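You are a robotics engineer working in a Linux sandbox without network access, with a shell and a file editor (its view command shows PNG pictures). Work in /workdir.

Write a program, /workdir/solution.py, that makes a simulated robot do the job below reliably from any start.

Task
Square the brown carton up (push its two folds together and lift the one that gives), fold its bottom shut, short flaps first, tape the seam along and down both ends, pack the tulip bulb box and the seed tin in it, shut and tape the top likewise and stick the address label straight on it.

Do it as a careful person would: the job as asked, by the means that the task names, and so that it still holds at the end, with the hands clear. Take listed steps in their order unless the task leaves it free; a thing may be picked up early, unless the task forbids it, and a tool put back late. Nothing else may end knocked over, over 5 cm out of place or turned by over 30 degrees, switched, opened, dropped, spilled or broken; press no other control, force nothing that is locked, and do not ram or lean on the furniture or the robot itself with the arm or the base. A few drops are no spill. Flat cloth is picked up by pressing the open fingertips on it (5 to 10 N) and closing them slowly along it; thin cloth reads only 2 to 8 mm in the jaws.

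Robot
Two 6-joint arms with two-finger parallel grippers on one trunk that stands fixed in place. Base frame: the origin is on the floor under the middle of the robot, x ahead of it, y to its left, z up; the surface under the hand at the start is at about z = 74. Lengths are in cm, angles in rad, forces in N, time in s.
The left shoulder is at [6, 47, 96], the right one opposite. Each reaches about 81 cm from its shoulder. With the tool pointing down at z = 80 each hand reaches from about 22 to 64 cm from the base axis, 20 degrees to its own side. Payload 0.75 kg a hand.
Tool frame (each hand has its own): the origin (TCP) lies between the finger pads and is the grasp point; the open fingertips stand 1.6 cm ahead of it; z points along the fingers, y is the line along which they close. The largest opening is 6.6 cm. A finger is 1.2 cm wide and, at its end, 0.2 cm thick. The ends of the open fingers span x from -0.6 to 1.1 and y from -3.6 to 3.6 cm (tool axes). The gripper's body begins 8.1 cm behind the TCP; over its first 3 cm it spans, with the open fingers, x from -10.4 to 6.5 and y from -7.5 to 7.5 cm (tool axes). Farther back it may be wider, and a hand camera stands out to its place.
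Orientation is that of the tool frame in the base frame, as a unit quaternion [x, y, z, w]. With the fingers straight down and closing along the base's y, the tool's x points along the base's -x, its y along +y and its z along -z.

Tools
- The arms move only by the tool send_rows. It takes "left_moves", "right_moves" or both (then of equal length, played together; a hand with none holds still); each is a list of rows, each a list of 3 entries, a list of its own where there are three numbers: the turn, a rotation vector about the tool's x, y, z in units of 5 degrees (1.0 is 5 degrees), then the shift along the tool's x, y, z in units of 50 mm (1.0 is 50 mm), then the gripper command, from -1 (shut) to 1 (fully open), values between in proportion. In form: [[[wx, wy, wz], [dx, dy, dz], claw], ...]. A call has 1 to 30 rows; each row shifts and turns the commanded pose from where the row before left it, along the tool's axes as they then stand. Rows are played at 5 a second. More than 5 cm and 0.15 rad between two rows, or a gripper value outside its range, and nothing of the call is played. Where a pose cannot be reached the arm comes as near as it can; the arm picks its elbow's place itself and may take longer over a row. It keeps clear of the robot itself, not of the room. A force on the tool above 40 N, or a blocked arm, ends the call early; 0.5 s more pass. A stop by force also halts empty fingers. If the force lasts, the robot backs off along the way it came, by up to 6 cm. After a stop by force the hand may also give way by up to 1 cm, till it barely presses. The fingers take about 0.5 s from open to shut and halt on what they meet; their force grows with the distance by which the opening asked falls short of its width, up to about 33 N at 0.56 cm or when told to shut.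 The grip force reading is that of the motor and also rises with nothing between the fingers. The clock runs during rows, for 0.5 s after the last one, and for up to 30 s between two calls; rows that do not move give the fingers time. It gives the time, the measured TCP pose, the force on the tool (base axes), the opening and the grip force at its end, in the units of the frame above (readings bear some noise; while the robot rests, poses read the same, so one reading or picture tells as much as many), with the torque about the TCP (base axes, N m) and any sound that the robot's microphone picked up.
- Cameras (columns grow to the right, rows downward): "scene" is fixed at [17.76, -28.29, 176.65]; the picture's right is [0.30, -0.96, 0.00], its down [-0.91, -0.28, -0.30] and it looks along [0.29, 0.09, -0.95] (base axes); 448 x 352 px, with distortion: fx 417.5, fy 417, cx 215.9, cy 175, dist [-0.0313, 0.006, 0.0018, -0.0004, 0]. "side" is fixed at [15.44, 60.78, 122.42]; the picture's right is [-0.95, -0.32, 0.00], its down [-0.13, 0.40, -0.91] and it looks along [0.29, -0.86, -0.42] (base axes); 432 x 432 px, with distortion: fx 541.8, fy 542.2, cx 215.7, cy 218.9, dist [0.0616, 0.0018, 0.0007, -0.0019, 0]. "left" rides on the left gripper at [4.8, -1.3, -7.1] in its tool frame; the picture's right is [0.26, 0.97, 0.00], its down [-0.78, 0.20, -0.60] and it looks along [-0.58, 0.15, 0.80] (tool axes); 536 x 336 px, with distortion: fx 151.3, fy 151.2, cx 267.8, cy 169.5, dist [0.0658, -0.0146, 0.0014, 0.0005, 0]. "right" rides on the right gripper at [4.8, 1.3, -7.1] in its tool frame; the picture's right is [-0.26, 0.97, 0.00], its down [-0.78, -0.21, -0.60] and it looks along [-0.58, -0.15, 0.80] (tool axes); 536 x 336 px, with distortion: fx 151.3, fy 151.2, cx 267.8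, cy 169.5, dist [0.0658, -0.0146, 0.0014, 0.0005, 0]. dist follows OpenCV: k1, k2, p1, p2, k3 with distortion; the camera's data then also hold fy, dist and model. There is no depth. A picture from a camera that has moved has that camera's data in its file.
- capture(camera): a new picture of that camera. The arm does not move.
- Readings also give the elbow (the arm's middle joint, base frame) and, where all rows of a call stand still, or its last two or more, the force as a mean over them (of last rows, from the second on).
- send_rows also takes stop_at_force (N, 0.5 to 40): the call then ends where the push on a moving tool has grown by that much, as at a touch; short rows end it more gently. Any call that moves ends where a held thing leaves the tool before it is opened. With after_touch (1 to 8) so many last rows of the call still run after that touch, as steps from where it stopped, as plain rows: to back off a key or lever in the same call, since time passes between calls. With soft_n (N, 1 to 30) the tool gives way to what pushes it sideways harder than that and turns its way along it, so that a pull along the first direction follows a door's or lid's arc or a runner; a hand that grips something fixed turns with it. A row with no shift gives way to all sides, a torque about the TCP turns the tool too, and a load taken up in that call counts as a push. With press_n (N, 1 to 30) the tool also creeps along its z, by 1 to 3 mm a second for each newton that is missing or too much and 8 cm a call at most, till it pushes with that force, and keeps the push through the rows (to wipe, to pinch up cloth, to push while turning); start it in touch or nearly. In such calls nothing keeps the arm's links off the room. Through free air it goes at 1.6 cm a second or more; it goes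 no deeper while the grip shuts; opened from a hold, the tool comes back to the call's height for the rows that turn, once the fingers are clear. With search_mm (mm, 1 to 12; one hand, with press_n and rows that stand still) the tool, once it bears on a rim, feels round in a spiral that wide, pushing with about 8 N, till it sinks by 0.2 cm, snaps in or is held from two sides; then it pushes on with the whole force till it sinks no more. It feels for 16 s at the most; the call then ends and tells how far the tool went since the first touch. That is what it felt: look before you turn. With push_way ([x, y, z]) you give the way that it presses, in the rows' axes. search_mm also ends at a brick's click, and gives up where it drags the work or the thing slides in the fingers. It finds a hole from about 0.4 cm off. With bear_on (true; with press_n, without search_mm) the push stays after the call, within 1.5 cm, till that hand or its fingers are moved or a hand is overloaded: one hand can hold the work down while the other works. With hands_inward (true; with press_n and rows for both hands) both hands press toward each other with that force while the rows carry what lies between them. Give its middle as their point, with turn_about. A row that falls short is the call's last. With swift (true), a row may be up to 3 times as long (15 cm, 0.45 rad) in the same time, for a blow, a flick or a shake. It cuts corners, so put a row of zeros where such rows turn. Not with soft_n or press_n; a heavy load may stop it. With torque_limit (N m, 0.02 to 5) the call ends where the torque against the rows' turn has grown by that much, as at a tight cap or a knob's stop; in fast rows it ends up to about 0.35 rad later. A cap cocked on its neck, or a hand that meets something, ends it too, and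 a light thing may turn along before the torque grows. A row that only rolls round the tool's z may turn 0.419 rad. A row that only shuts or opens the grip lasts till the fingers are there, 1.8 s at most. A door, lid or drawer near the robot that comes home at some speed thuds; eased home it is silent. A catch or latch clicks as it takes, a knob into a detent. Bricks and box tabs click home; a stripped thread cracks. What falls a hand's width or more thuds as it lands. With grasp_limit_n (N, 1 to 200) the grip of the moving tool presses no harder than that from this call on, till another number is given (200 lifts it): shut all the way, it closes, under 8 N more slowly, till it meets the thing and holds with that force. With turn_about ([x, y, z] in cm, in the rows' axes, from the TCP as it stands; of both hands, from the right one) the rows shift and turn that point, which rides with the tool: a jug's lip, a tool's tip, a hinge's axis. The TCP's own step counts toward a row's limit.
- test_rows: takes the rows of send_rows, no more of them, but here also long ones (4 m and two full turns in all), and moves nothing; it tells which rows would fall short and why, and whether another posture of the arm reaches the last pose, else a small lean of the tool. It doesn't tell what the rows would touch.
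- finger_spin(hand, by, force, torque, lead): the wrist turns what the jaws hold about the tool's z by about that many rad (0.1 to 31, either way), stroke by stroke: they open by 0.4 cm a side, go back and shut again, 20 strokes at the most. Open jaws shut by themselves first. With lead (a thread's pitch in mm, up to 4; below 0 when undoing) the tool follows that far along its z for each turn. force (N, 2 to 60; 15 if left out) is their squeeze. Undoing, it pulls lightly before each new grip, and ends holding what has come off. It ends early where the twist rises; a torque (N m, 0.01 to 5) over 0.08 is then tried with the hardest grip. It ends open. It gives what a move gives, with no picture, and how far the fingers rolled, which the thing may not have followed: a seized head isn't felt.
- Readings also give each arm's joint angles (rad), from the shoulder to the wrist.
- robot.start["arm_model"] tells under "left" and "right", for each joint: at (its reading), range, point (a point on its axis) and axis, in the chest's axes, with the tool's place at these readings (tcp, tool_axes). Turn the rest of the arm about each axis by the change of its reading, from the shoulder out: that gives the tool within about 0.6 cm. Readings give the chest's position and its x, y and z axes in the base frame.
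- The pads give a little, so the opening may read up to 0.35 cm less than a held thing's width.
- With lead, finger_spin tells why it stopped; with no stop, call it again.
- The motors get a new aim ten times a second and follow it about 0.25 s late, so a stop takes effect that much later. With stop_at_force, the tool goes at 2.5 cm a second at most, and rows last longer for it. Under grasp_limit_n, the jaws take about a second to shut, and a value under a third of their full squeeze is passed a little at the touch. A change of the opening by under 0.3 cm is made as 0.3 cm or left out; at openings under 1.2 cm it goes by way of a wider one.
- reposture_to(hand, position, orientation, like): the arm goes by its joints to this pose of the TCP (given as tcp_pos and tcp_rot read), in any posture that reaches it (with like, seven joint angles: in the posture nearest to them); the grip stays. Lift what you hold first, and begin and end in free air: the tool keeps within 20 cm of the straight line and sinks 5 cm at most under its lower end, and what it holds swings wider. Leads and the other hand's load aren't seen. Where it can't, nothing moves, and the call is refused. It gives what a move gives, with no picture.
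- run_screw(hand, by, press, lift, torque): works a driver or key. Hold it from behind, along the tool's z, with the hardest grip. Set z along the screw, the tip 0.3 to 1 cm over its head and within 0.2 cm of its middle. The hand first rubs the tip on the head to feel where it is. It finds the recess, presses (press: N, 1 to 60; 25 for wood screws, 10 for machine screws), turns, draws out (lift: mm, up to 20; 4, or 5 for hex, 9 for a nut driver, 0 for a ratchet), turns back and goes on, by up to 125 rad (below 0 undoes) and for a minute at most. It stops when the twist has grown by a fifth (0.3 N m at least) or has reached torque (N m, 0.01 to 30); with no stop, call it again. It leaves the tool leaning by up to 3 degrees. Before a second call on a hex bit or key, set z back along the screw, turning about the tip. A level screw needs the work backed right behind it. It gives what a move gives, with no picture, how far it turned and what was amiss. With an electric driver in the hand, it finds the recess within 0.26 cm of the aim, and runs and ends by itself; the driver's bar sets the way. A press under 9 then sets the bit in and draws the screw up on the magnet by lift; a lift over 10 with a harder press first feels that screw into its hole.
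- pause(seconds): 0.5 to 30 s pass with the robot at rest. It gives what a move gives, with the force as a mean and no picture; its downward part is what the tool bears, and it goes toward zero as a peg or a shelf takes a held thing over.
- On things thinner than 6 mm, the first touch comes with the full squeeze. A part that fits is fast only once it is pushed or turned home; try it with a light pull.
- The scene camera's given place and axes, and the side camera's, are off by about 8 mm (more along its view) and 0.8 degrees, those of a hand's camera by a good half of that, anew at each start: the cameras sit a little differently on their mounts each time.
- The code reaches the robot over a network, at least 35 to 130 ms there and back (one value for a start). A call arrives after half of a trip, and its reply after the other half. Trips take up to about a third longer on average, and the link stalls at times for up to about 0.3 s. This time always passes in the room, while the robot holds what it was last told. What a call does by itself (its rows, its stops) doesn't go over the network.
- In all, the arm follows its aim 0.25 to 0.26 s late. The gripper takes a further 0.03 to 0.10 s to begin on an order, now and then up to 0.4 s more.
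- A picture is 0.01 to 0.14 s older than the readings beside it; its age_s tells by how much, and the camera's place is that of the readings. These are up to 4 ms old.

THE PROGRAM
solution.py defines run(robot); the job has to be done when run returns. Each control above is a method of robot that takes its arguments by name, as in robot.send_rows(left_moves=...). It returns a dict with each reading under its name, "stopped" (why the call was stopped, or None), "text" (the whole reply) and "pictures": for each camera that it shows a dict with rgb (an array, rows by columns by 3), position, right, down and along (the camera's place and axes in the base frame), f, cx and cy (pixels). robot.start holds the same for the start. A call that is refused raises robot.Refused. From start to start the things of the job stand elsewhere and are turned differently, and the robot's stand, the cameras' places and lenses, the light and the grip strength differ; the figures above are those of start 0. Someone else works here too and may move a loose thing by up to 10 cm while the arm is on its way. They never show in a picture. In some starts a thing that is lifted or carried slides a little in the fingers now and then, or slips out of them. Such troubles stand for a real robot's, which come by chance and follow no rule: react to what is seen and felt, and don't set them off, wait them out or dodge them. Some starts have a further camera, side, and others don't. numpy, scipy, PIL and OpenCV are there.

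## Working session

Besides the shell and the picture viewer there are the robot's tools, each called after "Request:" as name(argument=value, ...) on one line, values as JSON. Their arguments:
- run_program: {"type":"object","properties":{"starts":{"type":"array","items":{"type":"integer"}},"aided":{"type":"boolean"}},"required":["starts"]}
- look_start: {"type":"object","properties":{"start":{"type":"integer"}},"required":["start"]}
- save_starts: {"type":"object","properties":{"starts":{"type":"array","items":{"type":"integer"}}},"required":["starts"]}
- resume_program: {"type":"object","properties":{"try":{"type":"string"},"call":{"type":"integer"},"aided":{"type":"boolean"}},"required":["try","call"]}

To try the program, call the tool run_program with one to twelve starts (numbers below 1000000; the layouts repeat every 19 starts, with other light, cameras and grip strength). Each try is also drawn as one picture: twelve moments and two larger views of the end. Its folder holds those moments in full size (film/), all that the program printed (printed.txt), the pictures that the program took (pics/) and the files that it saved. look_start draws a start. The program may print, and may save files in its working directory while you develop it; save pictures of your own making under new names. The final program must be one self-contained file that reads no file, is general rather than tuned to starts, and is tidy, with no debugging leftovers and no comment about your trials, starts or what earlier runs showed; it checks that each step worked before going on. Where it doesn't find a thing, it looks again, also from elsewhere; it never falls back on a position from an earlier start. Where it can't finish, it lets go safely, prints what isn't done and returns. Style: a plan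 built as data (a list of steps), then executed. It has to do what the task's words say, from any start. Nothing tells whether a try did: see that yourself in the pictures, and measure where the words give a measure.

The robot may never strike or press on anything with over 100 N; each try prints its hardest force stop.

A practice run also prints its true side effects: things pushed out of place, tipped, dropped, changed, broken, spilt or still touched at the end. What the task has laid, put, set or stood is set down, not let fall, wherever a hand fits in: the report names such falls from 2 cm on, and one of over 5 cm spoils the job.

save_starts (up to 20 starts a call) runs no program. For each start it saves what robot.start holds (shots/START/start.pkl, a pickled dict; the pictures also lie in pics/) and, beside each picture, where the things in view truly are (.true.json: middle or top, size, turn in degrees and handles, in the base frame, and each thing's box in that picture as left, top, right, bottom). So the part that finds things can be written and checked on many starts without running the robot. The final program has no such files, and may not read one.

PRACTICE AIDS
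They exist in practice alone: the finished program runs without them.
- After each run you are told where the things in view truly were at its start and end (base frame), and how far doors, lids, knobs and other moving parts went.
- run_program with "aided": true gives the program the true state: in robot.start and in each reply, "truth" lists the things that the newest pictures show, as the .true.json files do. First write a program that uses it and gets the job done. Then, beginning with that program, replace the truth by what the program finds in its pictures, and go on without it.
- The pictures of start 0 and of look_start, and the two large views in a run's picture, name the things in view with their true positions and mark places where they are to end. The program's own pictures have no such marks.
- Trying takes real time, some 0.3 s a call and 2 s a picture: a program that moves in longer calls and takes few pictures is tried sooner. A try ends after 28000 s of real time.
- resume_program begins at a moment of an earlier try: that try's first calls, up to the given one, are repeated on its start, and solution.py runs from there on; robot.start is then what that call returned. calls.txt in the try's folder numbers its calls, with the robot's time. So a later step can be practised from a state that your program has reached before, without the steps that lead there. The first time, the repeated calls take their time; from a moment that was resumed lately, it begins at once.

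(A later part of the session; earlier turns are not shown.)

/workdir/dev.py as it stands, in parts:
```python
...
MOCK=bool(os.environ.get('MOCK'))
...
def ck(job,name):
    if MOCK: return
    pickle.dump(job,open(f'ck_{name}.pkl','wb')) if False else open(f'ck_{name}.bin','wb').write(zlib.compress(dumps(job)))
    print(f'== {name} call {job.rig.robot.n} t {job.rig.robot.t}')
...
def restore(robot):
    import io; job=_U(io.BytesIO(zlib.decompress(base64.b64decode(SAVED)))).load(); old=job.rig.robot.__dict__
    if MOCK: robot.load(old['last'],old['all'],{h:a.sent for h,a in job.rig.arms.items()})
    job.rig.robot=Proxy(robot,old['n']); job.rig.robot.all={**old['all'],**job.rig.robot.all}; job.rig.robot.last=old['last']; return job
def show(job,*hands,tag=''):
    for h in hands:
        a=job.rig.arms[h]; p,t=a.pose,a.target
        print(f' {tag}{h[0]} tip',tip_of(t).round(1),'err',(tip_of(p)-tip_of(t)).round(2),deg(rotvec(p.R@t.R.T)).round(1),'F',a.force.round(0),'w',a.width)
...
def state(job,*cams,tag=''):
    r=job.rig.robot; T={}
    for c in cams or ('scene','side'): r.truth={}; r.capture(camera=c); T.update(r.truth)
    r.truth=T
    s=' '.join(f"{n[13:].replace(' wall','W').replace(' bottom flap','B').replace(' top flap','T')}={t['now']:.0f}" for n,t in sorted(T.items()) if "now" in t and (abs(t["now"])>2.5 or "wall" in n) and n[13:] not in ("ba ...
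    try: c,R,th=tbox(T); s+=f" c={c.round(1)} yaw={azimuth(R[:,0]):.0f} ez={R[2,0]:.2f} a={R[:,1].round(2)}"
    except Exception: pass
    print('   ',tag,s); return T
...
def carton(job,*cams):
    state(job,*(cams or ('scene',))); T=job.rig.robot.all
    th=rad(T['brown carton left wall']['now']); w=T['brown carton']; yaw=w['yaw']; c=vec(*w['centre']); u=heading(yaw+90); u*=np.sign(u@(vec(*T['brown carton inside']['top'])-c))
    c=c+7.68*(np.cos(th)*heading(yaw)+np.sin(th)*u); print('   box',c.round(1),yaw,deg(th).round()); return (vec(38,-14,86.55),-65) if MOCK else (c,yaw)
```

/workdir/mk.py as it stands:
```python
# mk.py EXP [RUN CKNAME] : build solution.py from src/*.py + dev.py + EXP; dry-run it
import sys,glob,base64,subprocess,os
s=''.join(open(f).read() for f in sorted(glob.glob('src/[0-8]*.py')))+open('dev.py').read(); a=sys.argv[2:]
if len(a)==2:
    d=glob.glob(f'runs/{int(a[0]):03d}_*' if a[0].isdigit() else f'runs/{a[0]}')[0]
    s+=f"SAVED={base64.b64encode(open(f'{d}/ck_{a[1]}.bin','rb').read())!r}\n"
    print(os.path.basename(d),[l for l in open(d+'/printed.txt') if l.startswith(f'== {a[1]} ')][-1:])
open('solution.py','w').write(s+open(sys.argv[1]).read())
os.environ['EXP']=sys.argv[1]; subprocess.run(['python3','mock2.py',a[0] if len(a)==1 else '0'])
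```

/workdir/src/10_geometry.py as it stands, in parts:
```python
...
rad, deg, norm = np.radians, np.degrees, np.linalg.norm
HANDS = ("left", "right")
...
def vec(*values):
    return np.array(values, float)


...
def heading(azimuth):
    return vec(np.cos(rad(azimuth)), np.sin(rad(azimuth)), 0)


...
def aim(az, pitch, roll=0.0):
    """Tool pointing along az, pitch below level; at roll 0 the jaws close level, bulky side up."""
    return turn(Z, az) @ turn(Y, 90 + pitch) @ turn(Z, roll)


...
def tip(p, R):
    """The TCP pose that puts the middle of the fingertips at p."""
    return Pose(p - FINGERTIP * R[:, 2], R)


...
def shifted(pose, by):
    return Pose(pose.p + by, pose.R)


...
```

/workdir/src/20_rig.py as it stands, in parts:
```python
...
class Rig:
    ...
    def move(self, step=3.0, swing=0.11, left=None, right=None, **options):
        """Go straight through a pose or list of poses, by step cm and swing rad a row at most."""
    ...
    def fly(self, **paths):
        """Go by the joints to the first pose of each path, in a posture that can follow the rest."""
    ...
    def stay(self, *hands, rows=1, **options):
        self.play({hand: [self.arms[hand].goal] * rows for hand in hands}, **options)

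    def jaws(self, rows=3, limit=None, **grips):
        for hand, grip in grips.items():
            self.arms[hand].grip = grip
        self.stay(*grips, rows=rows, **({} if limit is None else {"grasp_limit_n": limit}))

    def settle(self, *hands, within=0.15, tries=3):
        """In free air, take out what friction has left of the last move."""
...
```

```bash
cd /workdir && cat mock2.py sv.py fv.py core.py && cat src/30_camera.py
```

```text
import sys,pickle,json,numpy as np,runpy,os,io,contextlib,traceback
os.environ['MOCK']='1'
ns=runpy.run_path('solution.py'); globals().update({k:ns[k] for k in 'Pose rot rad deg inverse room JOINT_SIGN HANDS Rotation forward vec norm'.split()})
from scipy.spatial import cKDTree
def blk(x,y,z): return np.stack(np.meshgrid(*[np.linspace(a,b,int((b-a)/1.2)+2) for a,b in (x,y,z)]),-1).reshape(-1,3)
BODY=np.vstack([blk((-2,2),(-7.5,7.5),(-11.1,-8.1)),blk((-10.4,-2),(-2.5,2.5),(-13,-8.1)),blk((2,6.5),(-2,2),(-10,-7.1)),blk((-2,3),(-3,3),(-22,-11))])
def cloud(h,q,w):
    P,J=ns['chain'](h,q); f=np.array([[x*(0.6+0.22*d),y*(w/2+k*(0.2+0.2*d)),1.6-d] for d in range(10) for x in (-1,0,1) for y in (-1,1) for k in (0,1)])
    arm=[p+d for p in np.linspace(J[2][0],J[4][0],12) for d in 2.5*np.vstack([np.eye(3),-np.eye(3)])]
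    return np.vstack([np.vstack([BODY,f])@P.R.T+P.p,arm])
class M:
    class Refused(Exception): pass
    def __init__(s,a):
        s.start=pickle.load(open(f'shots/{a}/start.pkl','rb')); s.start['truth']=json.load(open(f'shots/{a}/pics/000_scene.true.json'))['things']
        s.load(s.start,{t['name']:t for t in s.start['truth']}); s.n=0; s.near={}; s.m=9; s.rows=0
    def load(s,last,truth,sent=None):
        s.l=dict(last); s.l.pop('pictures',0); s.l.pop('truth',0); s.l.update(stopped=None,text=''); s.truth=list(truth.values()); s.start['truth']=s.truth
        s.q={h:np.delete(s.l[h+'_joint angles'],2)*JOINT_SIGN[h] for h in HANDS}; s.p=sent or {h:forward(h,s.q[h]) for h in HANDS}
    def send_rows(s,**k):
        for i in range(max(len(k.get(h+'_moves',[])) for h in HANDS)):
          for h in HANDS:
            for w,d,g in k.get(h+'_moves',[])[i:i+1]:
                assert norm(d)<=1.0001 and norm(w)*rad(5)<=0.1501 and abs(g)<=1,(w,d,g)
                p,R=s.p[h]; s.p[h]=Pose(p+R@np.array(d)*5,R@rot(np.array(w)*rad(5))); s.q[h]=inverse(h,s.p[h],s.q[h]); s.m=min(s.m,room(s.q[h])); s.rows+=1
                s.l[h+'_gripper_width']=3.3*(g+1)
            s.l[h+'_joint angles']=list(np.insert(s.q[h]*JOINT_SIGN[h],2,0))
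          if norm(s.p['left'].p-s.p['right'].p)<32:
            A,B=[cloud(h,s.q[h],s.l[h+'_gripper_width']) for h in HANDS]; D,I=cKDTree(A).query(B); d=D.min(); j=D.argmin()
            if d<1.3 and os.environ.get('V'): print(d.round(1),(s.p['left'].R.T@(A[I[j]]-s.p['left'].p)).round(1),(s.p['right'].R.T@(B[j]-s.p['right'].p)).round(1),'NEAR')
            if d<2.5:
                ln=[f.lineno for f in traceback.extract_stack() if f.filename=='solution.py' and f.lineno>N0][-1:]; s.near[str(ln and ln[0]-N0)]=round(min(d,s.near.get(str(ln and ln[0]-N0),9)),1)
        for h in HANDS: s.l[h+'_joint angles']=list(np.insert(s.q[h]*JOINT_SIGN[h],2,0))
        s.n+=1; return dict(s.l)
    def reposture_to(s,hand,position,orientation,like):
        s.p[hand]=Pose(np.array(position),Rotation.from_quat(orientation).as_matrix()); s.q[hand]=np.delete(like,2)*JOINT_SIGN[hand]; return s.send_rows()
    def capture(s,camera): return {'pictures':s.start['pictures'],'truth':s.truth}
    def pause(s,seconds): return dict(s.l)
N0=len(open('solution.py').read().split('\n'))-len(open(os.environ.get('EXP','e.py')).read().split('\n'))
m=M(sys.argv[1]); o=io.StringIO()
try:
    with contextlib.redirect_stdout(o): ns['run'](m)
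    print('mock ok, calls',m.n,'rows',m.rows,'min room',round(m.m,3),'hands near (e.py line: cm)',{k:float(v) for k,v in m.near.items()})
except Exception as e:
    print(o.getvalue()[-300:]); print(''.join(traceback.format_exception(e)[2:])[-700:])
if os.environ.get('V'): print(o.getvalue())
# sv.py RUN cols scale [filter regex] [first:last] -> v/a.png
import sys,glob,re
from tools_m import *
r=glob.glob(f'runs/{int(sys.argv[1]):03d}_*')[0]
F=[f for f in sorted(glob.glob(r+'/pics/*.png')) if '/000_' not in f and re.search(sys.argv[4] if len(sys.argv)>4 else '',f.split('/')[-1])]
if len(sys.argv)>5: F=eval('F['+sys.argv[5]+']')
print(len(F)); montage(F,'v/a.png',int(sys.argv[2]),float(sys.argv[3]))
# fv.py RUN slice [x0 y0 x1 y1] [scale] : film frames -> v/a.png
import sys,glob
from PIL import Image,ImageDraw
r=glob.glob(f'runs/{int(sys.argv[1]):03d}_*')[0]; F=eval('sorted(glob.glob(r+"/film/*.png"))['+sys.argv[2]+']')
b=tuple(map(int,sys.argv[3:7])) if len(sys.argv)>6 else (150,60,520,330); k=float(sys.argv[7]) if len(sys.argv)>7 else 1
w,h=int((b[2]-b[0])*k),int((b[3]-b[1])*k); n=min(4,len(F)); im=Image.new('RGB',(w*n,h*((len(F)+n-1)//n)))
for i,f in enumerate(F):
    t=Image.open(f).crop(b).resize((w,h),Image.LANCZOS); ImageDraw.Draw(t).text((2,2),f.split('/')[-1],fill='yellow'); im.paste(t,(w*(i%n),h*(i//n)))
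im.save('v/a.png')
import glob as _g
exec(''.join(open(f).read() for f in sorted(_g.glob('/workdir/src/[0-8]*.py')))+open('/workdir/dev.py').read())


# ---------------------------------------------------------------- pictures and calibration

CELL = 0.25  # cell size of top views
PARK = {"left": vec(-0.35, -0.85, 2.25, 0, 1.55, -0.35), "right": vec(-0.8, -0.75, 2.15, 0, 1.55, -0.8)}
SURVEY = {  # joint angles that show each hand camera the table in many ways
    "left": [(-1.0, 0.35, 1.6, 0.6, 0.7, -1.85), (-0.78, 0.35, 1.4, -0.1, 1.2, -0.85),
             (-1.0, 0.7, 1.05, -0.8, 0.6, -0.7), (-0.9, 0.25, 1.6, -0.05, 1.0, 0.2),
             (-0.45, 0.05, 1.95, -0.85, 1.05, 0.9), (-1.1, 0.45, 1.25, 0.05, 1.3, 1.4),
             (-0.76, 0.3, 1.5, -0.1, 1.15, 2.1), (-0.8, 0.4, 1.35, -0.75, 0.7, 2.6)],
    "right": [(0.15, -0.24, 2.17, 0.0, 1.17, -1.9), (0.8, -0.05, 1.95, -0.1, 1.05, -1.2),
              (0.5, 0.05, 2.05, 0.85, 0.9, -0.1), (0.65, -0.05, 2.1, -0.45, 0.9, 0.5),
              (-0.05, -0.2, 2.3, 1.25, 1.4, 0.85), (-0.3, -0.2, 2.25, 1.05, 1.0, 1.4),
              (0.9, 0.5, 1.1, -0.2, 1.4, 1.65), (0.7, 0.1, 1.6, 0.0, 1.35, 2.3)]}


class Picture:
    """A picture with its camera's place."""

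    def __init__(self, data):
        self.rgb = np.asarray(data["rgb"])
        self.log = np.log(self.rgb.astype(np.float32) + 12)
        self.p = vec(*data["position"])
        self.R = frame(vec(*data["along"]), vec(*data["right"]))
        self.K = np.array([[data["f"], 0, data["cx"]], [0, data.get("fy", data["f"]), data["cy"]], [0, 0, 1]])
        self.dist = vec(*data.get("dist", [0] * 5))

    def nudge(self, by):
        self.p, self.R = self.p + by[:3], rot(by[3:]) @ self.R

    def pixel(self, points):
        local = (np.asarray(points) - self.p) @ self.R
        x, y = np.moveaxis(local[..., :2] / np.maximum(local[..., 2:], 1e-3), -1, 0)
        k1, k2, p1, p2, k3 = self.dist
        r = np.minimum(x * x + y * y, 4.5)
        gain = 1 + r * (k1 + r * (k2 + r * k3))
        bent = [x * gain + 2 * p1 * x * y + p2 * (r + 2 * x * x), y * gain + p1 * (r + 2 * y * y) + 2 * p2 * x * y]
        return np.stack(bent, -1) * np.diag(self.K)[:2] + self.K[:2, 2]

    def ray(self, pixels):
        pixels = np.asarray(pixels, float)
        flat = cv2.undistortPoints(pixels.reshape(-1, 1, 2), self.K, self.dist).reshape(pixels.shape)
        return np.concatenate([flat, np.ones_like(flat[..., :1])], -1) @ self.R.T

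    def ground(self, pixels, z):
        """Where the rays through these pixels meet height z."""
        ray = self.ray(pixels)
        return self.p + ray * (z - self.p[2]) / ray[..., 2:]

    def sample(self, image, points):
        """The image's values at a two-dimensional array of points."""
        where = np.clip(self.pixel(points), -9, 2000).astype(np.float32)
        return cv2.remap(image, where[..., 0], where[..., 1], cv2.INTER_LINEAR)


def floor_grid(z=TABLE):
    x, y = np.meshgrid(np.arange(85, 10, -CELL), np.arange(50, -85, -CELL), indexing="ij")
    return np.stack([x, y, np.full_like(x, z)], -1)


def morph(mask, operation, radius):
    size = 2 * int(radius) + 1
    disk = cv2.getStructuringElement(cv2.MORPH_ELLIPSE, (size, size))
    return cv2.morphologyEx(mask.astype(np.uint8), operation, disk) > 0


def largest(mask):
    labels, count = ndimage.label(mask)
    return labels == 1 + np.argmax(np.bincount(labels.ravel())[1:]) if count else mask


def blur(image, sigma):
    return cv2.GaussianBlur(image.astype(np.float32), (0, 0), sigma)


def is_green(log):
    return (log[..., 1] - log[..., 0] > 0.13) & (log[..., 1] - log[..., 2] > 0.05)


def is_brown(log):
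    warmth = log[..., 0] - log[..., 1]
    return (warmth > 0.08) & (warmth < 0.45) & (log[..., 1] - log[..., 2] > 0.2)


def table_map(scene):
    """Points on the table and the flat carton, and which of them are that."""
    points = floor_grid()
    log = scene.sample(scene.log, points)
    card = morph(largest(morph(is_brown(log), cv2.MORPH_OPEN, 4)), cv2.MORPH_CLOSE, 8)
    wood = largest(morph(is_green(log), cv2.MORPH_CLOSE, 2))
    points[..., 2] += blur(morph(card, cv2.MORPH_DILATE, 1), 2)
    return points, morph(morph(wood | card, cv2.MORPH_CLOSE, 3), cv2.MORPH_ERODE, 4)


def drift(points, camera):
    """How what is seen at points of a level plane drifts as the camera shifts and turns."""
    ray = points - camera
    move = np.concatenate([np.broadcast_to(np.eye(3), (len(ray), 3, 3)), np.cross(np.eye(3), ray[:, None])], 1)
    return move[..., :2] - ray[:, None, :2] * move[..., 2:] / ray[:, None, 2:]


def mismatch(scene, picture, flat, points, usable, scale):
    """Normal equations, in both cameras' poses, of the difference between their top views."""
    ray = points - picture.p
    near = norm(ray, axis=-1)
    seen = (usable & (picture.sample(flat, points) > 0.9) & (-ray[..., 2] > 0.33 * near)).astype(np.float32)
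    if seen.sum() * CELL**2 < 300:
        return None
    crop = ndimage.find_objects(seen.astype(int))[0]
    points, seen, shrink = points[crop], seen[crop], max(1, int(scale / CELL / 1.2))

    def small(image):
        size = (image.shape[1] // shrink, image.shape[0] // shrink)
        return cv2.resize(image.astype(np.float32), size, interpolation=cv2.INTER_AREA)

    weight, cells = small(seen), small(points)
    cell, inside = abs(cells[0, 0, 0] - cells[1, 0, 0]), weight > 0.9

    def features(source):
        log = small(source.sample(source.log, points) * seen[..., None])
        hue, light, wide = (blur(layer, k * scale / cell) / np.maximum(blur(weight, k * scale / cell), 1e-3) for
                            layer, k in ((log[..., 0] - log[..., 1], 1), (log.mean(-1), 1), (log.mean(-1), 3)))
        return np.stack([hue, light - wide], -1)

    ours, theirs = features(picture), features(scene)
    slope = -np.stack(np.gradient((ours + theirs) / 2, axis=(0, 1)), -1)[inside] / cell
    ours, theirs, cells = ours[inside], theirs[inside], cells[inside].astype(float)
    error = ours - theirs * np.clip((ours.std(0) + 0.01) / (theirs.std(0) + 0.01), 0.7, 1.4)
    error -= np.median(error, 0)
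    J = np.einsum("nfk,npk->nfp", slope, np.concatenate([drift(cells, picture.p), -drift(cells, scene.p)], 1))
    noise = np.maximum(1.5 * np.median(np.abs(error), 0), 0.008) + 0.25 * scale * norm(slope, axis=-1)
    trust = np.minimum(1, 30 / small(near[crop])[inside])[:, None] * cell / max(scale, 0.5)
    weighted = (J * (trust**2 / 30 / (noise**2 + 0.25 * error**2))[..., None]).reshape(-1, 12)
    return weighted.T @ J.reshape(-1, 12), weighted.T @ error.ravel(), np.corrcoef(ours[:, 0], theirs[:, 0])[0, 1]


def register(scene, picture, points, usable):
    """Move a hand picture's camera till its top view matches the scene's; give the fit's weights."""
    soft = blur(picture.log, 0.7)
    flat = morph(morph(is_green(soft) | is_brown(soft), cv2.MORPH_CLOSE, 2), cv2.MORPH_ERODE, 1).astype(np.float32)
    given, prior = Pose(picture.p, picture.R), np.diag(vec(1.5, 1.5, 1.5, 0.1, 0.1, 0.1) ** -2)
    for scale in (2.5, 1.2, 0.6, 0.3):
        for gain in (1.5, 1.5, 1.5, 1, 1):
            found = mismatch(scene, picture, flat, points, usable, scale)
            if found is None:
                return None
            H, slope, likeness = found
            moved = np.r_[picture.p - given.p, rotvec(picture.R @ given.R.T)]
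            picture.nudge(gain * np.linalg.solve(H[:6, :6] + prior, slope[:6] - prior @ moved))
    return H if likeness > 0.8 else None


class Eyes:
    """Takes pictures and knows where the cameras truly are."""

    def __init__(self, rig):
        self.rig = rig
        self.scene_error = np.zeros(6)
        self.mounts = {}
        for hand, arm in rig.arms.items():
            picture, tool = Picture(rig.robot.start["pictures"][hand]), forward(hand, arm.q)
            self.mounts[hand] = Pose(tool.R.T @ (picture.p - tool.p), tool.R.T @ picture.R)

    def capture(self, camera):
        return Picture(self.rig.robot.capture(camera=camera)["pictures"][camera])

    def joints(self, hand, picture):
        """The joint readings that go with a hand picture."""
        R = picture.R @ self.mounts[hand].R.T
        return inverse(hand, Pose(picture.p - R @ self.mounts[hand].p, R), self.rig.arms[hand].q)

    def camera(self, arm, q):
        tool, mount = arm.true(q), self.mounts[arm.hand]
        R = tool.R @ mount.R
        return Pose(tool.p + tool.R @ mount.p + R @ arm.mount[:3], R @ rot(arm.mount[3:]))

    def look(self, camera="scene"):
        picture = self.capture(camera)
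        if camera == "scene":
            picture.nudge(self.scene_error)
        else:
            picture.p, picture.R = self.camera(self.rig.arms[camera], self.joints(camera, picture))
        return picture

    def survey(self, hand):
        """Find the hand camera's place, as the scene camera has it, in many postures."""
        scene, shots = self.capture("scene"), []
        for q in SURVEY[hand]:
            self.rig.swing(**{hand: vec(*q)})
            self.rig.stay(hand, rows=2)
            picture = self.capture(hand)
            shots.append((picture, self.joints(hand, picture)))
        self.rig.swing(**{hand: PARK[hand]})
        points, usable = table_map(scene)
        fits = [(picture, q, register(scene, picture, points, usable)) for picture, q in shots]
        return [(hand, q, Pose(picture.p, picture.R), H) for picture, q, H in fits if H is not None]

    def calibrate(self, views):
        """Fit the joints' offsets and the cameras' errors to surveyed views; give each view's misfit."""
        spread = np.r_[0.5, 0.5, 0.8, rad([0.5] * 3), np.tile(
            np.r_[rad([1.2, 0.4, 0.4, 3, 2, 2]), [0.15] * 3, 0.35, 0.35, 0.6, rad([0.35] * 3)], 2)]
        slack = np.diag(vec(0.1, 0.1, 0.1, 0.002, 0.002, 0.002) ** 2)
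        terms = [(np.linalg.solve(H[:6, :6], H[:6, 6:]),
                  np.linalg.cholesky(np.linalg.inv(np.linalg.inv(H[:6, :6]) + slack)).T) for *_, H in views]

        def errors(x):
            self.scene_error, *parts = np.split(x * spread, [6, 12, 15, 21, 27, 30])
            for i, arm in enumerate(self.rig.arms.values()):
                arm.offset, arm.base, arm.mount = parts[3 * i:3 * i + 3]
            found = []
            for (hand, q, seen, _), (coupling, weight) in zip(views, terms):
                model = self.camera(self.rig.arms[hand], q)
                error = np.r_[model.p - seen.p, rotvec(model.R @ seen.R.T)]
                found.append(weight @ (error + coupling @ self.scene_error))
            return np.array(found)

        x, trust = np.zeros(len(spread)), np.ones((len(views), 1))
        for _ in range(4):
            x = least_squares(lambda v: np.r_[(trust * errors(v)).ravel(), v], x, method="lm", xtol=1e-3).x
            misfit = (errors(x) ** 2).sum(1)
            trust = (1 + misfit[:, None] / 20) ** -0.5
        return misfit
```

View /workdir/start0/pics/000_scene.png

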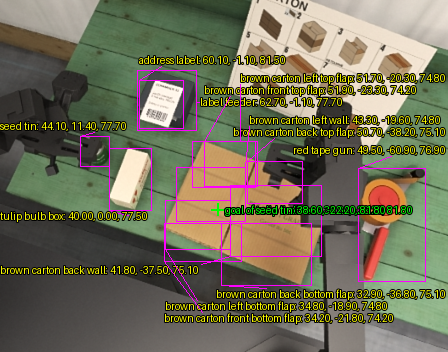

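```bash
cd /workdir && cat > e.py <<'EOF'
S=lambda x:np.sin(rad(x)); Cs=lambda x:np.cos(rad(x))
def arc(phi,rr,off): return rr*S(phi)-off*Cs(phi), rr*Cs(phi)+off*S(phi)
@safe
def run(robot):
    job=restore(robot); rig=job.rig; r=rig.robot
    c=vec(38.2,-13.35,86.6); yaw=-63; e=heading(yaw); a=heading(yaw+90); top=c+5.15*Z
    def P(s,phi,off=0.4,up=0):
        x,z=arc(phi,np.interp(phi,(30,75,135,160),(6.3,4.0,3.5,3.3)),off); R=aim(yaw+90+90*s-(25 if s<0 else 0),np.interp(phi,(45,100),(20,25)) if s<0 else np.interp(phi,(110,150),(60,78)),90*s)
        return tip(c+s*(10.68-x)*e+(0.5*s)*a+(4.75+z+up)*Z,R)
    V=lambda z,roll=-90,s=0:tip(top-2.7*a+s*e+z*Z,aim(yaw+180,90,roll))
    rig.left.grip=rig.right.grip=-1
    rig.fly(left=[P(-1,45,1,8),P(-1,100)],right=[P(1,45,1,10),P(1,150),V(9,90,5),V(9,0,5),V(9,-90,5),V(-2)]); rig.move(left=P(-1,45,1,1),right=P(1,45,1,1)); rig.settle(*HANDS,within=0.25)
    rig.move(step=1,left=[P(-1,min(p,100)) for p in range(60,151,15)],right=[P(1,p) for p in range(60,151,15)],hold=15,push={'left':-4*Z})
    rig.move(left=P(-1,80),push={'left':-2*Z}); rig.move(right=[P(1,120),P(1,90,1.5),P(1,70,2,1),V(9,90,5),V(9,0,5),V(9,-90,5),V(5),V(2)],swing=0.14); rig.settle('right'); state(job,'scene')
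    rig.move(right=V(-0.6),step=1); rig.settle('right')
    rig.jaws(right=3.6/3.3-1); last=rig.right.width
    for w in np.arange(3.92,6.6,0.32):
        rig.jaws(right=w/3.3-1,rows=1); print(rig.right.width,end='; ')
        if rig.right.width-last<0.17: break
        last=rig.right.width
    w=rig.right.width; rig.jaws(right=(w-0.35)/3.3-1,rows=1); rig.jaws(right=(w+0.08)/3.3-1,rows=1)
    rig.move(right=V(-2.2),step=0.5,hold=1,push={'right':-3*Z}); show(job,'right')
    rig.move(left=[P(-1,80,1.2),shifted(P(-1,80,1.7),-8*e)],push={'left':0*Z}); state(job,'scene'); ck(job,'spread')
    def lg(phi,off=0.5,up=0):
        x,z=arc(phi,np.interp(phi,(30,90),(6.2,4.8)),off); return tip(top-5.2*e+(7.68-x)*a+(z+up)*Z,aim(yaw-27,26,0))
    rig.move(left=[shifted(lg(0,2.5,0),-12*e),shifted(lg(0,2.5),-3*e),lg(0,2)]); rig.settle('left'); rig.move(left=lg(0))
    for p in (20,45,70,90):
        rig.move(left=lg(p),step=0.7,push={'left':4.5*(-Cs(p)*a-S(p)*Z)}); show(job,'left'); state(job,'scene')
    rig.stay('left',rows=2,push={'left':-9*Z}); ck(job,'farheld')
    rig.jaws(right=-0.5,rows=2); Q=rig.right.target; rig.move(right=[shifted(Q,2*Z),shifted(Q,5*Z-0.5*a),shifted(Q,14*Z+8*e)],step=1.5,push={'right':0*Z}); show(job,'left')
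    if not MOCK: c,yaw=carton(job); e=heading(yaw); a=heading(yaw+90); top=c+5.15*Z
    ck(job,'far')
    def nr(phi,off=0.4,up=0):
        x,z=arc(phi,np.interp(phi,(10,90),(6.5,4.5)),off); return tip(top+2*e-(7.68-x-3.3)*a+(z+up)*Z,aim(yaw+180,55,0))
    rig.right.grip=1; rig.fly(right=[shifted(nr(0,2),10*Z+2*e),nr(0,2),nr(90)]); rig.move(right=nr(0,2)); rig.settle('right'); rig.move(right=nr(0))
    L=rig.left.target
    for p in (20,45,70,90):
        rig.move(left=L,right=nr(p),step=0.7,push={'left':-12*Z-2.5*Cs(p)*a,'right':4*(Cs(p)*a-S(p)*Z)}); state(job,'scene')
    show(job,*HANDS); ck(job,'both')
EOF
python3 mk.py e.py 42 short
```

```text
mock ok, calls 43 rows 267 min room 0.111 hands near (e.py line: cm) {'22': 2.2, '23': 2.0, '28': 2.3}
042_start4 ['== short call 135 t 206.9\n']
```

Request:
resume_program(try="042_start4", call=135, aided=true)

```text
start 4: the program ran to its end; ended at 279 s after 50 calls; force stops 0; side effects: order carton front bottom is still touched; order carton back bottom is still touched; picture: runs/061_start4/film.png
truly, at the start (base frame, cm): brown carton middle [36.9, -9.4, 74.2], turned -96.0 degrees; tulip bulb box middle [34.3, 11.4, 77.5], turned -30.0 degrees; brown carton inside top [32.4, -8.9, 81.8], turned -96.0 degrees; seed tin middle [30.4, 23.0, 77.7], turned 141.0 degrees; address label middle [55.1, 17.2, 81.5], turned -88.0 degrees; brown carton left wall middle [37.2, -6.4, 74.8], turned to 2.0 degrees (shut 90.0, open 0.0); brown carton left bottom flap middle [28.8, -5.5, 74.8], turned to 0.0 degrees (shut 90.0, open 0.0); brown carton front bottom flap middle [28.0, -8.4, 74.2], turned to 0.0 degrees (shut 90.0, open 0.0); brown carton back wall middle [35.3, -24.3, 75.1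], turned to 178.0 degrees (shut 90.0, open 0.0); brown carton left top flap middle [45.6, -7.3, 74.8], turned to 0.0 degrees (shut 90.0, open 0.0); brown carton back bottom flap middle [26.4, -23.3, 75.1], turned to 0.0 degrees (shut 90.0, open 0.0); brown carton front top flap middle [45.7, -10.3, 74.2], turned to 0.0 degrees (shut 90.0, open 0.0); brown carton right wall middle [35.0, -27.3, 74.4], turned to 2.0 degrees (shut 90.0, open 0.0); brown carton back top flap middle [44.1, -25.2, 75.1], turned to 0.0 degrees (shut 90.0, open 0.0); brown carton right bottom flap middle [26.5, -26.4, 74.4], turned to -0.0 degrees (shut 90.0, open 0.0); label feeder middle [57.7, 17.3, 77.7], turned -88.0 degrees
truly, at the end (base frame, cm): brown carton middle [34.0, -15.4, 86.5], turned -60.0 degrees; tulip bulb box middle [41.5, 23.2, 77.5], turned -40.0 degrees; brown carton inside top [40.7, -11.5, 90.8], turned -60.0 degrees; seed tin middle [30.4, 23.0, 77.7], turned 141.0 degrees; address label middle [55.1, 17.2, 81.5], turned -88.0 degrees; brown carton left bottom flap middle [37.3, -5.7, 91.0], turned to 90.0 degrees (shut 90.0, open 0.0); brown carton front bottom flap middle [36.7, -13.8, 93.9], turned to 51.0 degrees (shut 90.0, open 0.0); brown carton right bottom flap middle [44.3, -17.6, 91.0], turned to 90.0 degrees (shut 90.0, open 0.0); brown carton left wall middle [35.4, -2.4, 86.4], turned to 88.7 degrees (shut 90.0, open 0.0); brown carton back bottom flap middle [44.2, -9.9, 91.3], turned to 90.3 degrees (shut 90.0, open 0.0); brown carton right wall middle [46.0, -21.0, 86.4], turned to 88.7 degrees (shut 90.0, open 0.0); brown carton back wall middle [47.5, -8.0, 86.2], turned to 91.3 degrees (shut 90.0, open 0.0); brown carton left top flap middle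 [35.3, -2.5, 77.9], turned to 0.2 degrees (shut 90.0, open 0.0); brown carton back top flap middle [46.3, -8.7, 77.6], turned to 19.1 degrees (shut 90.0, open 0.0); brown carton front top flap middle [33.2, -15.8, 77.7], turned to -11.9 degrees (shut 90.0, open 0.0); brown carton right top flap middle [45.9, -21.0, 77.9], turned to 0.3 degrees (shut 90.0, open 0.0)
truly, parts that move: brown carton left wall turns from 90 (shut) to 0 (open) degrees: 2 at the start, 2 to 88.7 on the way, 88.7 at the end; brown carton left bottom flap turns from 90 (shut) to 0 (open) degrees: 0 at the start, 0 to 95.4 on the way, 90 at the end; brown carton front bottom flap turns from 90 (shut) to 0 (open) degrees: 0 at the start, -1.4 to 51 on the way, 51 at the end; brown carton back wall turns from 90 (shut) to 0 (open) degrees: 178 at the start, 91.3 to 178 on the way, 91.3 at the end; brown carton left top flap turns from 90 (shut) to 0 (open) degrees: 0 at the start, 0 to 0.2 on the way, 0.2 at the end; brown carton back bottom flap turns from 90 (shut) to 0 (open) degrees: 0 at the start, -1.5 to 90.4 on the way, 90.3 at the end; brown carton front top flap turns from 90 (shut) to 0 (open) degrees: 0 at the start, -11.9 to 1.9 on the way, -11.9 at the end; brown carton right wall turns from 90 (shut) to 0 (open) degrees: 2 at the start, 2 to 88.7 on the way, 88.7 at the end
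     leftB=81 leftW=87 rightB=75 c=[ 38.2 -13.4  86.6] yaw=-63 ez=0.00 a=[ 0.  0. -1.]
3.9; 4.18; 4.4; 4.44;  r tip [ 35.8 -14.6  89.6] err [ 0.14 -0.03  0.  ] [-0.4 -0.2 -1. ] F [-0.  2.  6.] w 4.12
     leftB=91 leftW=89 rightB=85 c=[ 38.2 -13.4  86.6] yaw=-62 ez=0.00 a=[ 0.  0. -1.]
== spread call 155 t 245.1
 l tip [41.2 -6.  97.7] err [-0.16  0.21 -0.11] [ 0.9 -0.6 -0.9] F [11.  0.  0.] w 0.0
     backB=15 leftB=93 leftW=89 rightB=87 c=[ 38.  -13.4  86.6] yaw=-61 ez=0.00 a=[ 0.  0. -1.]
 l tip [39.3 -6.9 96.2] err [0.03 0.19 0.32] [ 1.  -2.  -0.9] F [8. 0. 4.] w 0.0
     backB=39 leftB=94 leftW=89 rightB=88 c=[ 38.  -13.4  86.6] yaw=-61 ez=0.00 a=[ 0.  0. -1.]
 l tip [38.4 -7.4 94. ] err [0.17 0.37 0.07] [ 1.1 -1.9 -1.1] F [4. 0. 8.] w 0.0
     backB=71 leftB=95 leftW=89 rightB=89 c=[ 38.  -13.4  86.6] yaw=-61 ez=0.00 a=[ 0.  0. -1.]
 l tip [38.4 -7.4 92.2] err [-0.16 -0.05  0.41] [ 0.9 -1.8 -1. ] F [ 1. -0. 11.] w 0.0
     backB=90 leftB=95 leftW=89 rightB=90 c=[ 38.  -13.4  86.6] yaw=-61 ez=0.00 a=[ 0.  0. -1.]
== farheld call 168 t 259.3
 l tip [38.4 -7.4 92.2] err [-0.13  0.07  0.36] [ 1.4 -3.  -1.5] F [-0.  1. 20.] w 0.0
     backB=90 leftB=90 leftW=89 rightB=90 c=[ 38.  -13.4  86.6] yaw=-61 ez=0.00 a=[ 0.  0. -1.]
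   box [ 38.  -13.4  86.6] -61.0 89.0
== far call 171 t 264.8
     backB=90 backT=10 frontB=5 frontT=-7 leftB=90 leftW=89 rightB=91 c=[ 39.6 -12.5  86.6] yaw=-61 ez=0.00 a=[ 0.  0. -1.]
     backB=90 backT=19 frontB=10 frontT=-12 leftB=90 leftW=89 rightB=90 c=[ 40.7 -11.7  86.4] yaw=-61 ez=0.00 a=[-0.01 -0.01 -1.  ]
     backB=90 backT=19 frontB=34 frontT=-12 leftB=90 leftW=89 rightB=90 c=[ 40.8 -11.7  86.4] yaw=-60 ez=0.00 a=[-0.01 -0.01 -1.  ]
     backB=90 backT=19 frontB=51 frontT=-12 leftB=90 leftW=89 rightB=90 c=[ 40.7 -11.7  86.4] yaw=-60 ez=0.00 a=[-0.01 -0.01 -1.  ]
 l tip [38.4 -7.4 92.2] err [-0.67  0.   -0.22] [ 3.  -5.  -3.3] F [-2.  0. 21.] w 0.0
 r tip [ 39.1 -15.1  92.1] err [-0.09  0.    0.93] [-0.7  0.2 -1.7] F [-2. -2. 24.] w 6.6
== both call 185 t 278.7
```

```bash
cd /workdir && ls runs/061_start4/film && python3 - <<'EOF'
from PIL import Image
import glob
im=Image.open('/workdir/runs/061_start4/film.png'); print(im.size)
w,h=im.size
im.crop((0,int(h*0.55),w,h)).resize((int(w*0.7),int(h*0.45*0.7))).save('/workdir/v/a.png')
EOF
```

```text
00_207s.png
01_207s.png
02_229s.png
03_241s.png
04_245s.png
05_255s.png
06_257s.png
07_265s.png
08_275s.png
09_276s.png
10_279s.png
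11_279s.png
(1280, 1000)
```

View /workdir/v/a.png

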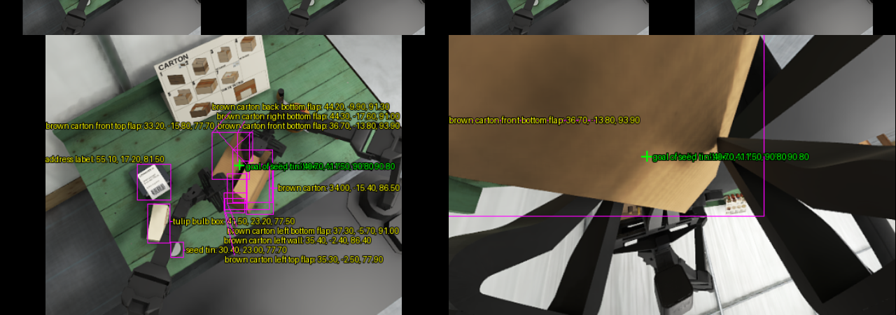

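```bash
cd /workdir && cp e.py e_spread2.py && cat > e.py <<'EOF'
S=lambda x:np.sin(rad(x)); Cs=lambda x:np.cos(rad(x))
def arc(phi,rr,off): return rr*S(phi)-off*Cs(phi), rr*Cs(phi)+off*S(phi)
def finger(p,R,side,w=6.6): return tip(p-side*(w/2+0.1)*R[:,1],R)
@safe
def run(robot):
    job=restore(robot); rig=job.rig; r=rig.robot
    c=vec(38.1,-13.4,86.6); yaw=-62; e=heading(yaw); a=heading(yaw+90); top=c+5.15*Z
    RL=aim(yaw-27,26,-13); print(RL[:,1]@a,RL[2,1])
    def lg(phi,off=0.5,up=0):
        x,z=arc(phi,np.interp(phi,(30,90),(6.2,5.5)),off); return finger(top-5.2*e+(7.68-x)*a+(z+up)*Z,RL,-1)
    rig.move(left=[shifted(lg(0,2.5,0),-12*e),shifted(lg(0,2.5),-3*e),lg(0,2)],grip={'left':1}); rig.settle('left'); rig.move(left=lg(0))
    for p in (20,45,70,90):
        rig.move(left=lg(p),step=0.7,push={'left':4.5*(-Cs(p)*a-S(p)*Z)}); show(job,'left')
    rig.stay('left',rows=2,push={'left':-7*Z}); state(job,'scene','left')
    rig.jaws(right=-0.5,rows=2); Q=rig.right.target; rig.move(right=[shifted(Q,2*Z),shifted(Q,5*Z-0.5*a),shifted(Q,14*Z+8*e)],step=1.5,push={'right':0*Z}); show(job,'left')
    if not MOCK: c,yaw=carton(job); e=heading(yaw); a=heading(yaw+90); top=c+5.15*Z
    ck(job,'far')
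    def nr(phi,off=0.4,up=0):
        x,z=arc(phi,np.interp(phi,(10,90),(6.5,4.5)),off); return tip(top+0*e-(7.68-x-3.3)*a+(z+up)*Z,aim(yaw+180,55,0))
    rig.right.grip=1; rig.fly(right=[shifted(nr(0,2),10*Z+2*e),nr(0,2),nr(90)]); rig.move(right=nr(0,2)); rig.settle('right'); rig.move(right=nr(0))
    L=rig.left.target
    for p in (20,45,70,90):
        rig.move(left=L,right=nr(p),step=0.7,push={'left':-7*Z-4*Cs(p)*a,'right':4*(Cs(p)*a-S(p)*Z)}); state(job,'scene')
    rig.stay('right',rows=2,push={'right':-9*Z}); show(job,*HANDS); ck(job,'both')
    if not MOCK: c,yaw=carton(job); e=heading(yaw); a=heading(yaw+90); top=c+5.15*Z
    H=lambda z:tip(top-6*e+z*Z,aim(yaw-25,26,0))
    rig.stay('left',rows=2,push={'left':0*Z}); rig.move(left=[shifted(L,3*Z),H(2.5)]); rig.settle('left'); rig.move(left=H(0.4),step=1); rig.stay('left',rows=3,push={'left':-10*Z}); state(job,'scene')
    Q=rig.right.target; rig.move(right=[shifted(Q,2*Z),shifted(Q,12*Z+8*e)],step=1.5,push={'right':0*Z}); show(job,'left'); state(job,'scene','right'); ck(job,'held')
EOF
python3 mk.py e.py 61 spread; V=1 python3 mock2.py 0 | sed -n 2p
```

```text
mock ok, calls 31 rows 143 min room 0.109 hands near (e.py line: cm) {'13': 2.4}
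061_start4 ['== spread call 155 t 245.1\n']
0.9129390193128285 -0.20218466835298615
```

Request:
resume_program(try="061_start4", call=155, aided=true)

```text
start 4: the program ran to its end; ended at 289 s after 39 calls; force stops 0; side effects: order carton back bottom is still touched; order carton front bottom is still touched; picture: runs/062_start4/film.png
truly, at the start (base frame, cm): brown carton middle [36.9, -9.4, 74.2], turned -96.0 degrees; tulip bulb box middle [34.3, 11.4, 77.5], turned -30.0 degrees; brown carton inside top [32.4, -8.9, 81.8], turned -96.0 degrees; seed tin middle [30.4, 23.0, 77.7], turned 141.0 degrees; address label middle [55.1, 17.2, 81.5], turned -88.0 degrees; brown carton left wall middle [37.2, -6.4, 74.8], turned to 2.0 degrees (shut 90.0, open 0.0); brown carton left bottom flap middle [28.8, -5.5, 74.8], turned to 0.0 degrees (shut 90.0, open 0.0); brown carton front bottom flap middle [28.0, -8.4, 74.2], turned to 0.0 degrees (shut 90.0, open 0.0); brown carton back wall middle [35.3, -24.3, 75.1], turned to 178.0 degrees (shut 90.0, open 0.0); brown carton left top flap middle [45.6, -7.3, 74.8], turned to 0.0 degrees (shut 90.0, open 0.0); brown carton back bottom flap middle [26.4, -23.3, 75.1], turned to 0.0 degrees (shut 90.0, open 0.0); brown carton front top flap middle [45.7, -10.3, 74.2], turned to 0.0 degrees (shut 90.0, open 0.0); brown carton right wall middle [35.0, -27.3, 74.4], turned to 2.0 degrees (shut 90.0, open 0.0); brown carton back top flap middle [44.1, -25.2, 75.1], turned to 0.0 degrees (shut 90.0, open 0.0); brown carton right bottom flap middle [26.5, -26.4, 74.4], turned to -0.0 degrees (shut 90.0, open 0.0); label feeder middle [57.7, 17.3, 77.7], turned -88.0 degrees
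truly, at the end (base frame, cm): brown carton middle [30.8, -17.3, 86.6], turned -61.0 degrees; tulip bulb box middle [41.5, 23.2, 77.5], turned -40.0 degrees; brown carton inside top [37.5, -13.5, 91.1], turned -61.0 degrees; seed tin middle [30.4, 23.0, 77.7], turned 141.0 degrees; address label middle [55.1, 17.2, 81.5], turned -88.0 degrees; brown carton left bottom flap middle [34.2, -7.7, 91.3], turned to 90.0 degrees (shut 90.0, open 0.0); brown carton left wall middle [32.4, -4.3, 86.6], turned to 88.7 degrees (shut 90.0, open 0.0); brown carton back bottom flap middle [41.0, -11.9, 91.7], turned to 90.3 degrees (shut 90.0, open 0.0); brown carton front bottom flap middle [34.1, -15.4, 91.7], turned to 90.3 degrees (shut 90.0, open 0.0); brown carton back wall middle [44.4, -10.0, 86.6], turned to 91.3 degrees (shut 90.0, open 0.0); brown carton right bottom flap middle [41.0, -19.6, 91.3], turned to 90.0 degrees (shut 90.0, open 0.0); brown carton left top flap middle [32.4, -4.3, 78.1], turned to -0.0 degrees (shut 90.0, open 0.0); brown carton front top flap middle [31.0, -17.1, 77.8], turned to 3.8 degrees (shut 90.0, open 0.0); brown carton right wall middle [42.8, -22.9, 86.6], turned to 88.7 degrees (shut 90.0, open 0.0); brown carton right top flap middle [42.8, -22.9, 78.2], turned to 0.3 degrees (shut 90.0, open 0.0); label feeder middle [57.7, 17.3, 77.7], turned -88.0 degrees
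truly, parts that move: brown carton left wall turns from 90 (shut) to 0 (open) degrees: 2 at the start, 2 to 88.7 on the way, 88.7 at the end; brown carton left bottom flap turns from 90 (shut) to 0 (open) degrees: 0 at the start, 0 to 95.7 on the way, 90 at the end; brown carton front bottom flap turns from 90 (shut) to 0 (open) degrees: 0 at the start, -1.4 to 90.4 on the way, 90.3 at the end; brown carton back wall turns from 90 (shut) to 0 (open) degrees: 178 at the start, 91.3 to 178 on the way, 91.3 at the end; brown carton left top flap turns from 90 (shut) to 0 (open) degrees: 0 at the start, 0 to 0 on the way, -0 at the end; brown carton back bottom flap turns from 90 (shut) to 0 (open) degrees: 0 at the start, -1.5 to 90.3 on the way, 90.3 at the end; brown carton front top flap turns from 90 (shut) to 0 (open) degrees: 0 at the start, 0 to 4.8 on the way, 3.8 at the end; brown carton right wall turns from 90 (shut) to 0 (open) degrees: 2 at the start, 2 to 88.7 on the way, 88.7 at the end
0.9129390193128285 -0.20218466835298615
 l tip [44.3 -5.6 97.1] err [ 0.18  0.55 -0.69] [ 0.9 -0.3 -0.8] F [10.  3. -0.] w 6.5
 l tip [42.3 -6.6 95.7] err [0.8  0.95 0.05] [ 0.9 -0.5  0. ] F [10.  2.  6.] w 6.52
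 l tip [41.1 -7.3 93.5] err [-0.97 -0.18 -0.21] [ 1.4 -0.5 -1.9] F [ 2. -0.  6.] w 6.58
 l tip [40.9 -7.4 91.6] err [-0.55 -0.18  0.34] [ 0.7 -0.1 -0.8] F [ 0.  1. 12.] w 6.6
     backB=90 leftB=96 leftW=89 rightB=90 c=[ 38.  -13.4  86.6] yaw=-61 ez=0.00 a=[ 0.  0. -1.]
 l tip [40.9 -7.4 91.6] err [-0.58 -0.15  0.26] [ 0.8  0.9 -0.3] F [-1.  1. 17.] w 6.6
     backB=90 leftB=90 leftW=89 rightB=90 c=[ 38.  -13.4  86.6] yaw=-61 ez=0.00 a=[ 0.  0. -1.]
   box [ 38.  -13.5  86.6] -61.0 89.0
== far call 170 t 265.7
     backB=90 frontB=22 leftB=90 leftW=89 rightB=90 c=[ 38.  -13.4  86.6] yaw=-61 ez=0.00 a=[ 0.  0. -1.]
     backB=90 frontB=50 frontT=3 leftB=90 leftW=89 rightB=90 c=[ 37.8 -13.6  86.6] yaw=-61 ez=0.00 a=[ 0.  0. -1.]
     backB=90 frontB=76 frontT=4 leftB=90 leftW=89 rightB=90 c=[ 37.6 -13.6  86.6] yaw=-61 ez=0.00 a=[ 0.  0. -1.]
     backB=90 frontB=90 frontT=4 leftB=90 leftW=89 rightB=90 c=[ 37.6 -13.6  86.6] yaw=-61 ez=0.00 a=[ 0.  0. -1.]
 l tip [40.9 -7.4 91.6] err [-0.91 -0.45  0.35] [ 1.   0.3 -1. ] F [-0.  1. 18.] w 6.6
 r tip [ 38.1 -13.5  92.1] err [ 0.18 -0.21 -0.01] [-1.7 -1.1 -0.2] F [ 1.  4. 22.] w 6.56
== both call 183 t 278.8
     backB=90 backT=-3 frontB=90 frontT=5 leftB=90 leftW=89 rightB=90 c=[ 37.5 -13.7  86.6] yaw=-61 ez=0.00 a=[ 0.  0. -1.]
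   box [ 37.5 -13.7  86.6] -61.0 89.0
     backB=90 backT=-3 frontB=90 frontT=5 leftB=90 leftW=89 rightB=90 c=[ 37.4 -13.7  86.6] yaw=-61 ez=0.00 a=[ 0.  0. -1.]
 l tip [34.6 -8.5 92.2] err [0.01 0.09 0.46] [ 0.5 -0.5 -0.2] F [-0.  0. 21.] w 6.58
     backB=90 frontB=90 frontT=4 leftB=90 leftW=89 rightB=90 c=[ 37.6 -13.6  86.6] yaw=-61 ez=0.00 a=[ 0.  0. -1.]
== held call 194 t 288.6
```

```bash
cd /workdir && cp e.py e_close.py && ls runs/024_start4 runs/02[3-7]*/ -d && ls runs/024_start4 && for r in 024 027; do f=$(ls runs/${r}_*/solution.py 2>/dev/null); [ -n "$f" ] && sed -n '/^SAVED/,$p' $f | tail -n +2; done; ls v
```

```text
runs/023_start4/
runs/024_start4
runs/024_start4/
runs/025_start4/
runs/026_start4/
runs/027_start4/
calls.txt
ck_above.bin
ck_laid.bin
film
film.png
pics
printed.txt
solution.py
def run(robot):
    job=restore(robot); rig=job.rig; r=rig.robot; T=r.all
    g=T['red tape gun']; h=vec(*g['handles'][0]); G=turn(Z,g['yaw']); u,v,_=G.T
    P=Pose(h+1.0*Z+1.0*u,aim(g['yaw'],90))
    rig.fly(right=shifted(P,9*Z)); rig.move(right=shifted(P,3*Z)); rig.settle('right'); rig.move(right=P,step=1.5); rig.jaws(right=-1,rows=5); show(job,'right'); gun_true(job)
    rig.right.push=2*Z
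    rig.move(right=[Pose(P.p+14*Z+2*u,aim(g['yaw'],70)),Pose(P.p+27*Z+10*u,aim(g['yaw'],35))],step=2.5,push={'right':4*Z}); rel=gun_true(job)
    t=heading(-96); c=vec(35,-17,74.9+1.25)
    H=lambda d,z,phi:holding(gun_at(c+d*t+z*Z,t,phi),rel)
    rig.fly(left=tip(vec(29,-3,79),aim(-50,65,0)))
    rig.move(right=H(0,5,-10),step=2.5); rel=gun_true(job); rig.move(right=H(0,5,-10),step=2.5); rig.settle('right'); r.capture(camera='left'); ck(job,'above')
    rig.move(right=H(0,0,-10),step=1); rig.stay('right',rows=3,push={'right':-4*Z}); show(job,'right'); r.capture(camera='left')
    for d in (5,12):
        rig.move(right=H(d,0,-10),step=1); show(job,'right'); r.capture(camera='left'); gun_true(job)
    rig.move(right=H(14,5,-10),step=1,push={'right':4*Z}); show(job,'right'); r.capture(camera='left'); gun_true(job,'scene'); print(list(r.all))
    ck(job,'laid')
def cage(H,e,th,R,pitch=65,sink=0):
    n=np.sin(rad(pitch))*e-np.cos(rad(pitch))*Z
    F=H+(15.35*np.cos(rad(th))+0.15)*e; F[2]=TABLE+0.35+15.35*np.sin(rad(th))-sink
    su=6.6*(np.sin(rad(pitch))+np.cos(rad(pitch))/np.tan(rad(max(th,pitch))))
    return tip(F-su*e+3.3*n,R)
def run(robot):
    job=restore(robot); rig=job.rig; r=rig.robot; T=r.all
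    t=T['brown carton']; yaw=t['yaw']; e=heading(yaw); a=np.cross(Z,e); c=vec(*t['centre'][:2],TABLE)
    L=c-10.7*e; F=c+25.9*e; H=c+10.68*e
    RL=lambda p:aim(yaw,p,-90); RR=aim(yaw+180,65,90); n=np.sin(rad(65))*e-np.cos(rad(65))*Z
    l=lambda d,z,p=78:tip(L+d*e+z*Z,RL(p)); rr=lambda d,z:tip(F+d*e+z*Z-3.3*n,RR)
    rig.left.grip=-1
    rig.fly(left=[l(-1.5,12),l(-1.5,0),l(8,0,55)],right=[rr(1.2,12),rr(1.2,0),cage(H+8*e,e,135,RR)])
    rig.move(left=l(-1.5,2),right=rr(1.2,2)); rig.settle(*HANDS); show(job,*HANDS)
    rig.move(left=l(-1.2,-0.5),right=rr(1.0,-0.3),step=1,push={'left':-2*Z,'right':-1*Z}); show(job,*HANDS)
    rig.move(left=l(-0.3,-0.5),right=rr(-0.2,-0.3),step=0.25,push={'left':5*e-3*Z,'right':-5*e-1*Z}); show(job,*HANDS)
    rig.stay(*HANDS,rows=4,push={'left':12*e-4*Z,'right':-13*e}); show(job,*HANDS); state(job,'scene')
    rig.move(right=rr(-0.2,2.2),step=0.4); show(job,*HANDS); state(job,'scene'); ck(job,'crack')
    if not MOCK and r.all['brown carton left wall']['now']<5: return
    sh=lambda th:np.interp(th,(20,80),(0,8))
    for th0,th1,P in ((20,35,8),(40,55,5),(60,80,3)):
        A=np.arange(th0,th1+1,5)
        rig.move(left=[l(-0.3+sh(x),-0.3,np.interp(x,(20,45,80),(78,70,50))) for x in A],right=[cage(H+sh(x)*e,e,x,RR) for x in A],step=1,push={'left':P*e,'right':-P*e-(6*Z if th1>70 else 0)}); show(job,*HANDS); state(job,'scene')
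    H=H+8*e
    rig.move(left=[l(4,1,50),l(0,20,50)],push={'left':0*e}); state(job,'scene')
    for A in (np.arange(85,111,5),np.arange(115,136,5)):
        rig.move(right=[cage(H,e,x,RR) for x in A],step=1,hold=2); show(job,'right'); state(job,'scene')
    rig.move(right=[cage(H,e,x,RR) for x in np.arange(130,89,-5)],step=1,push={'right':0*e}); state(job,'scene')
    P=rig.right.target; rig.move(right=shifted(P,-8*P.R[:,2])); state(job,'scene'); rig.swing(**PARK); state(job,'scene'); ck(job,'tube')
a.png
b.png
c.png
```

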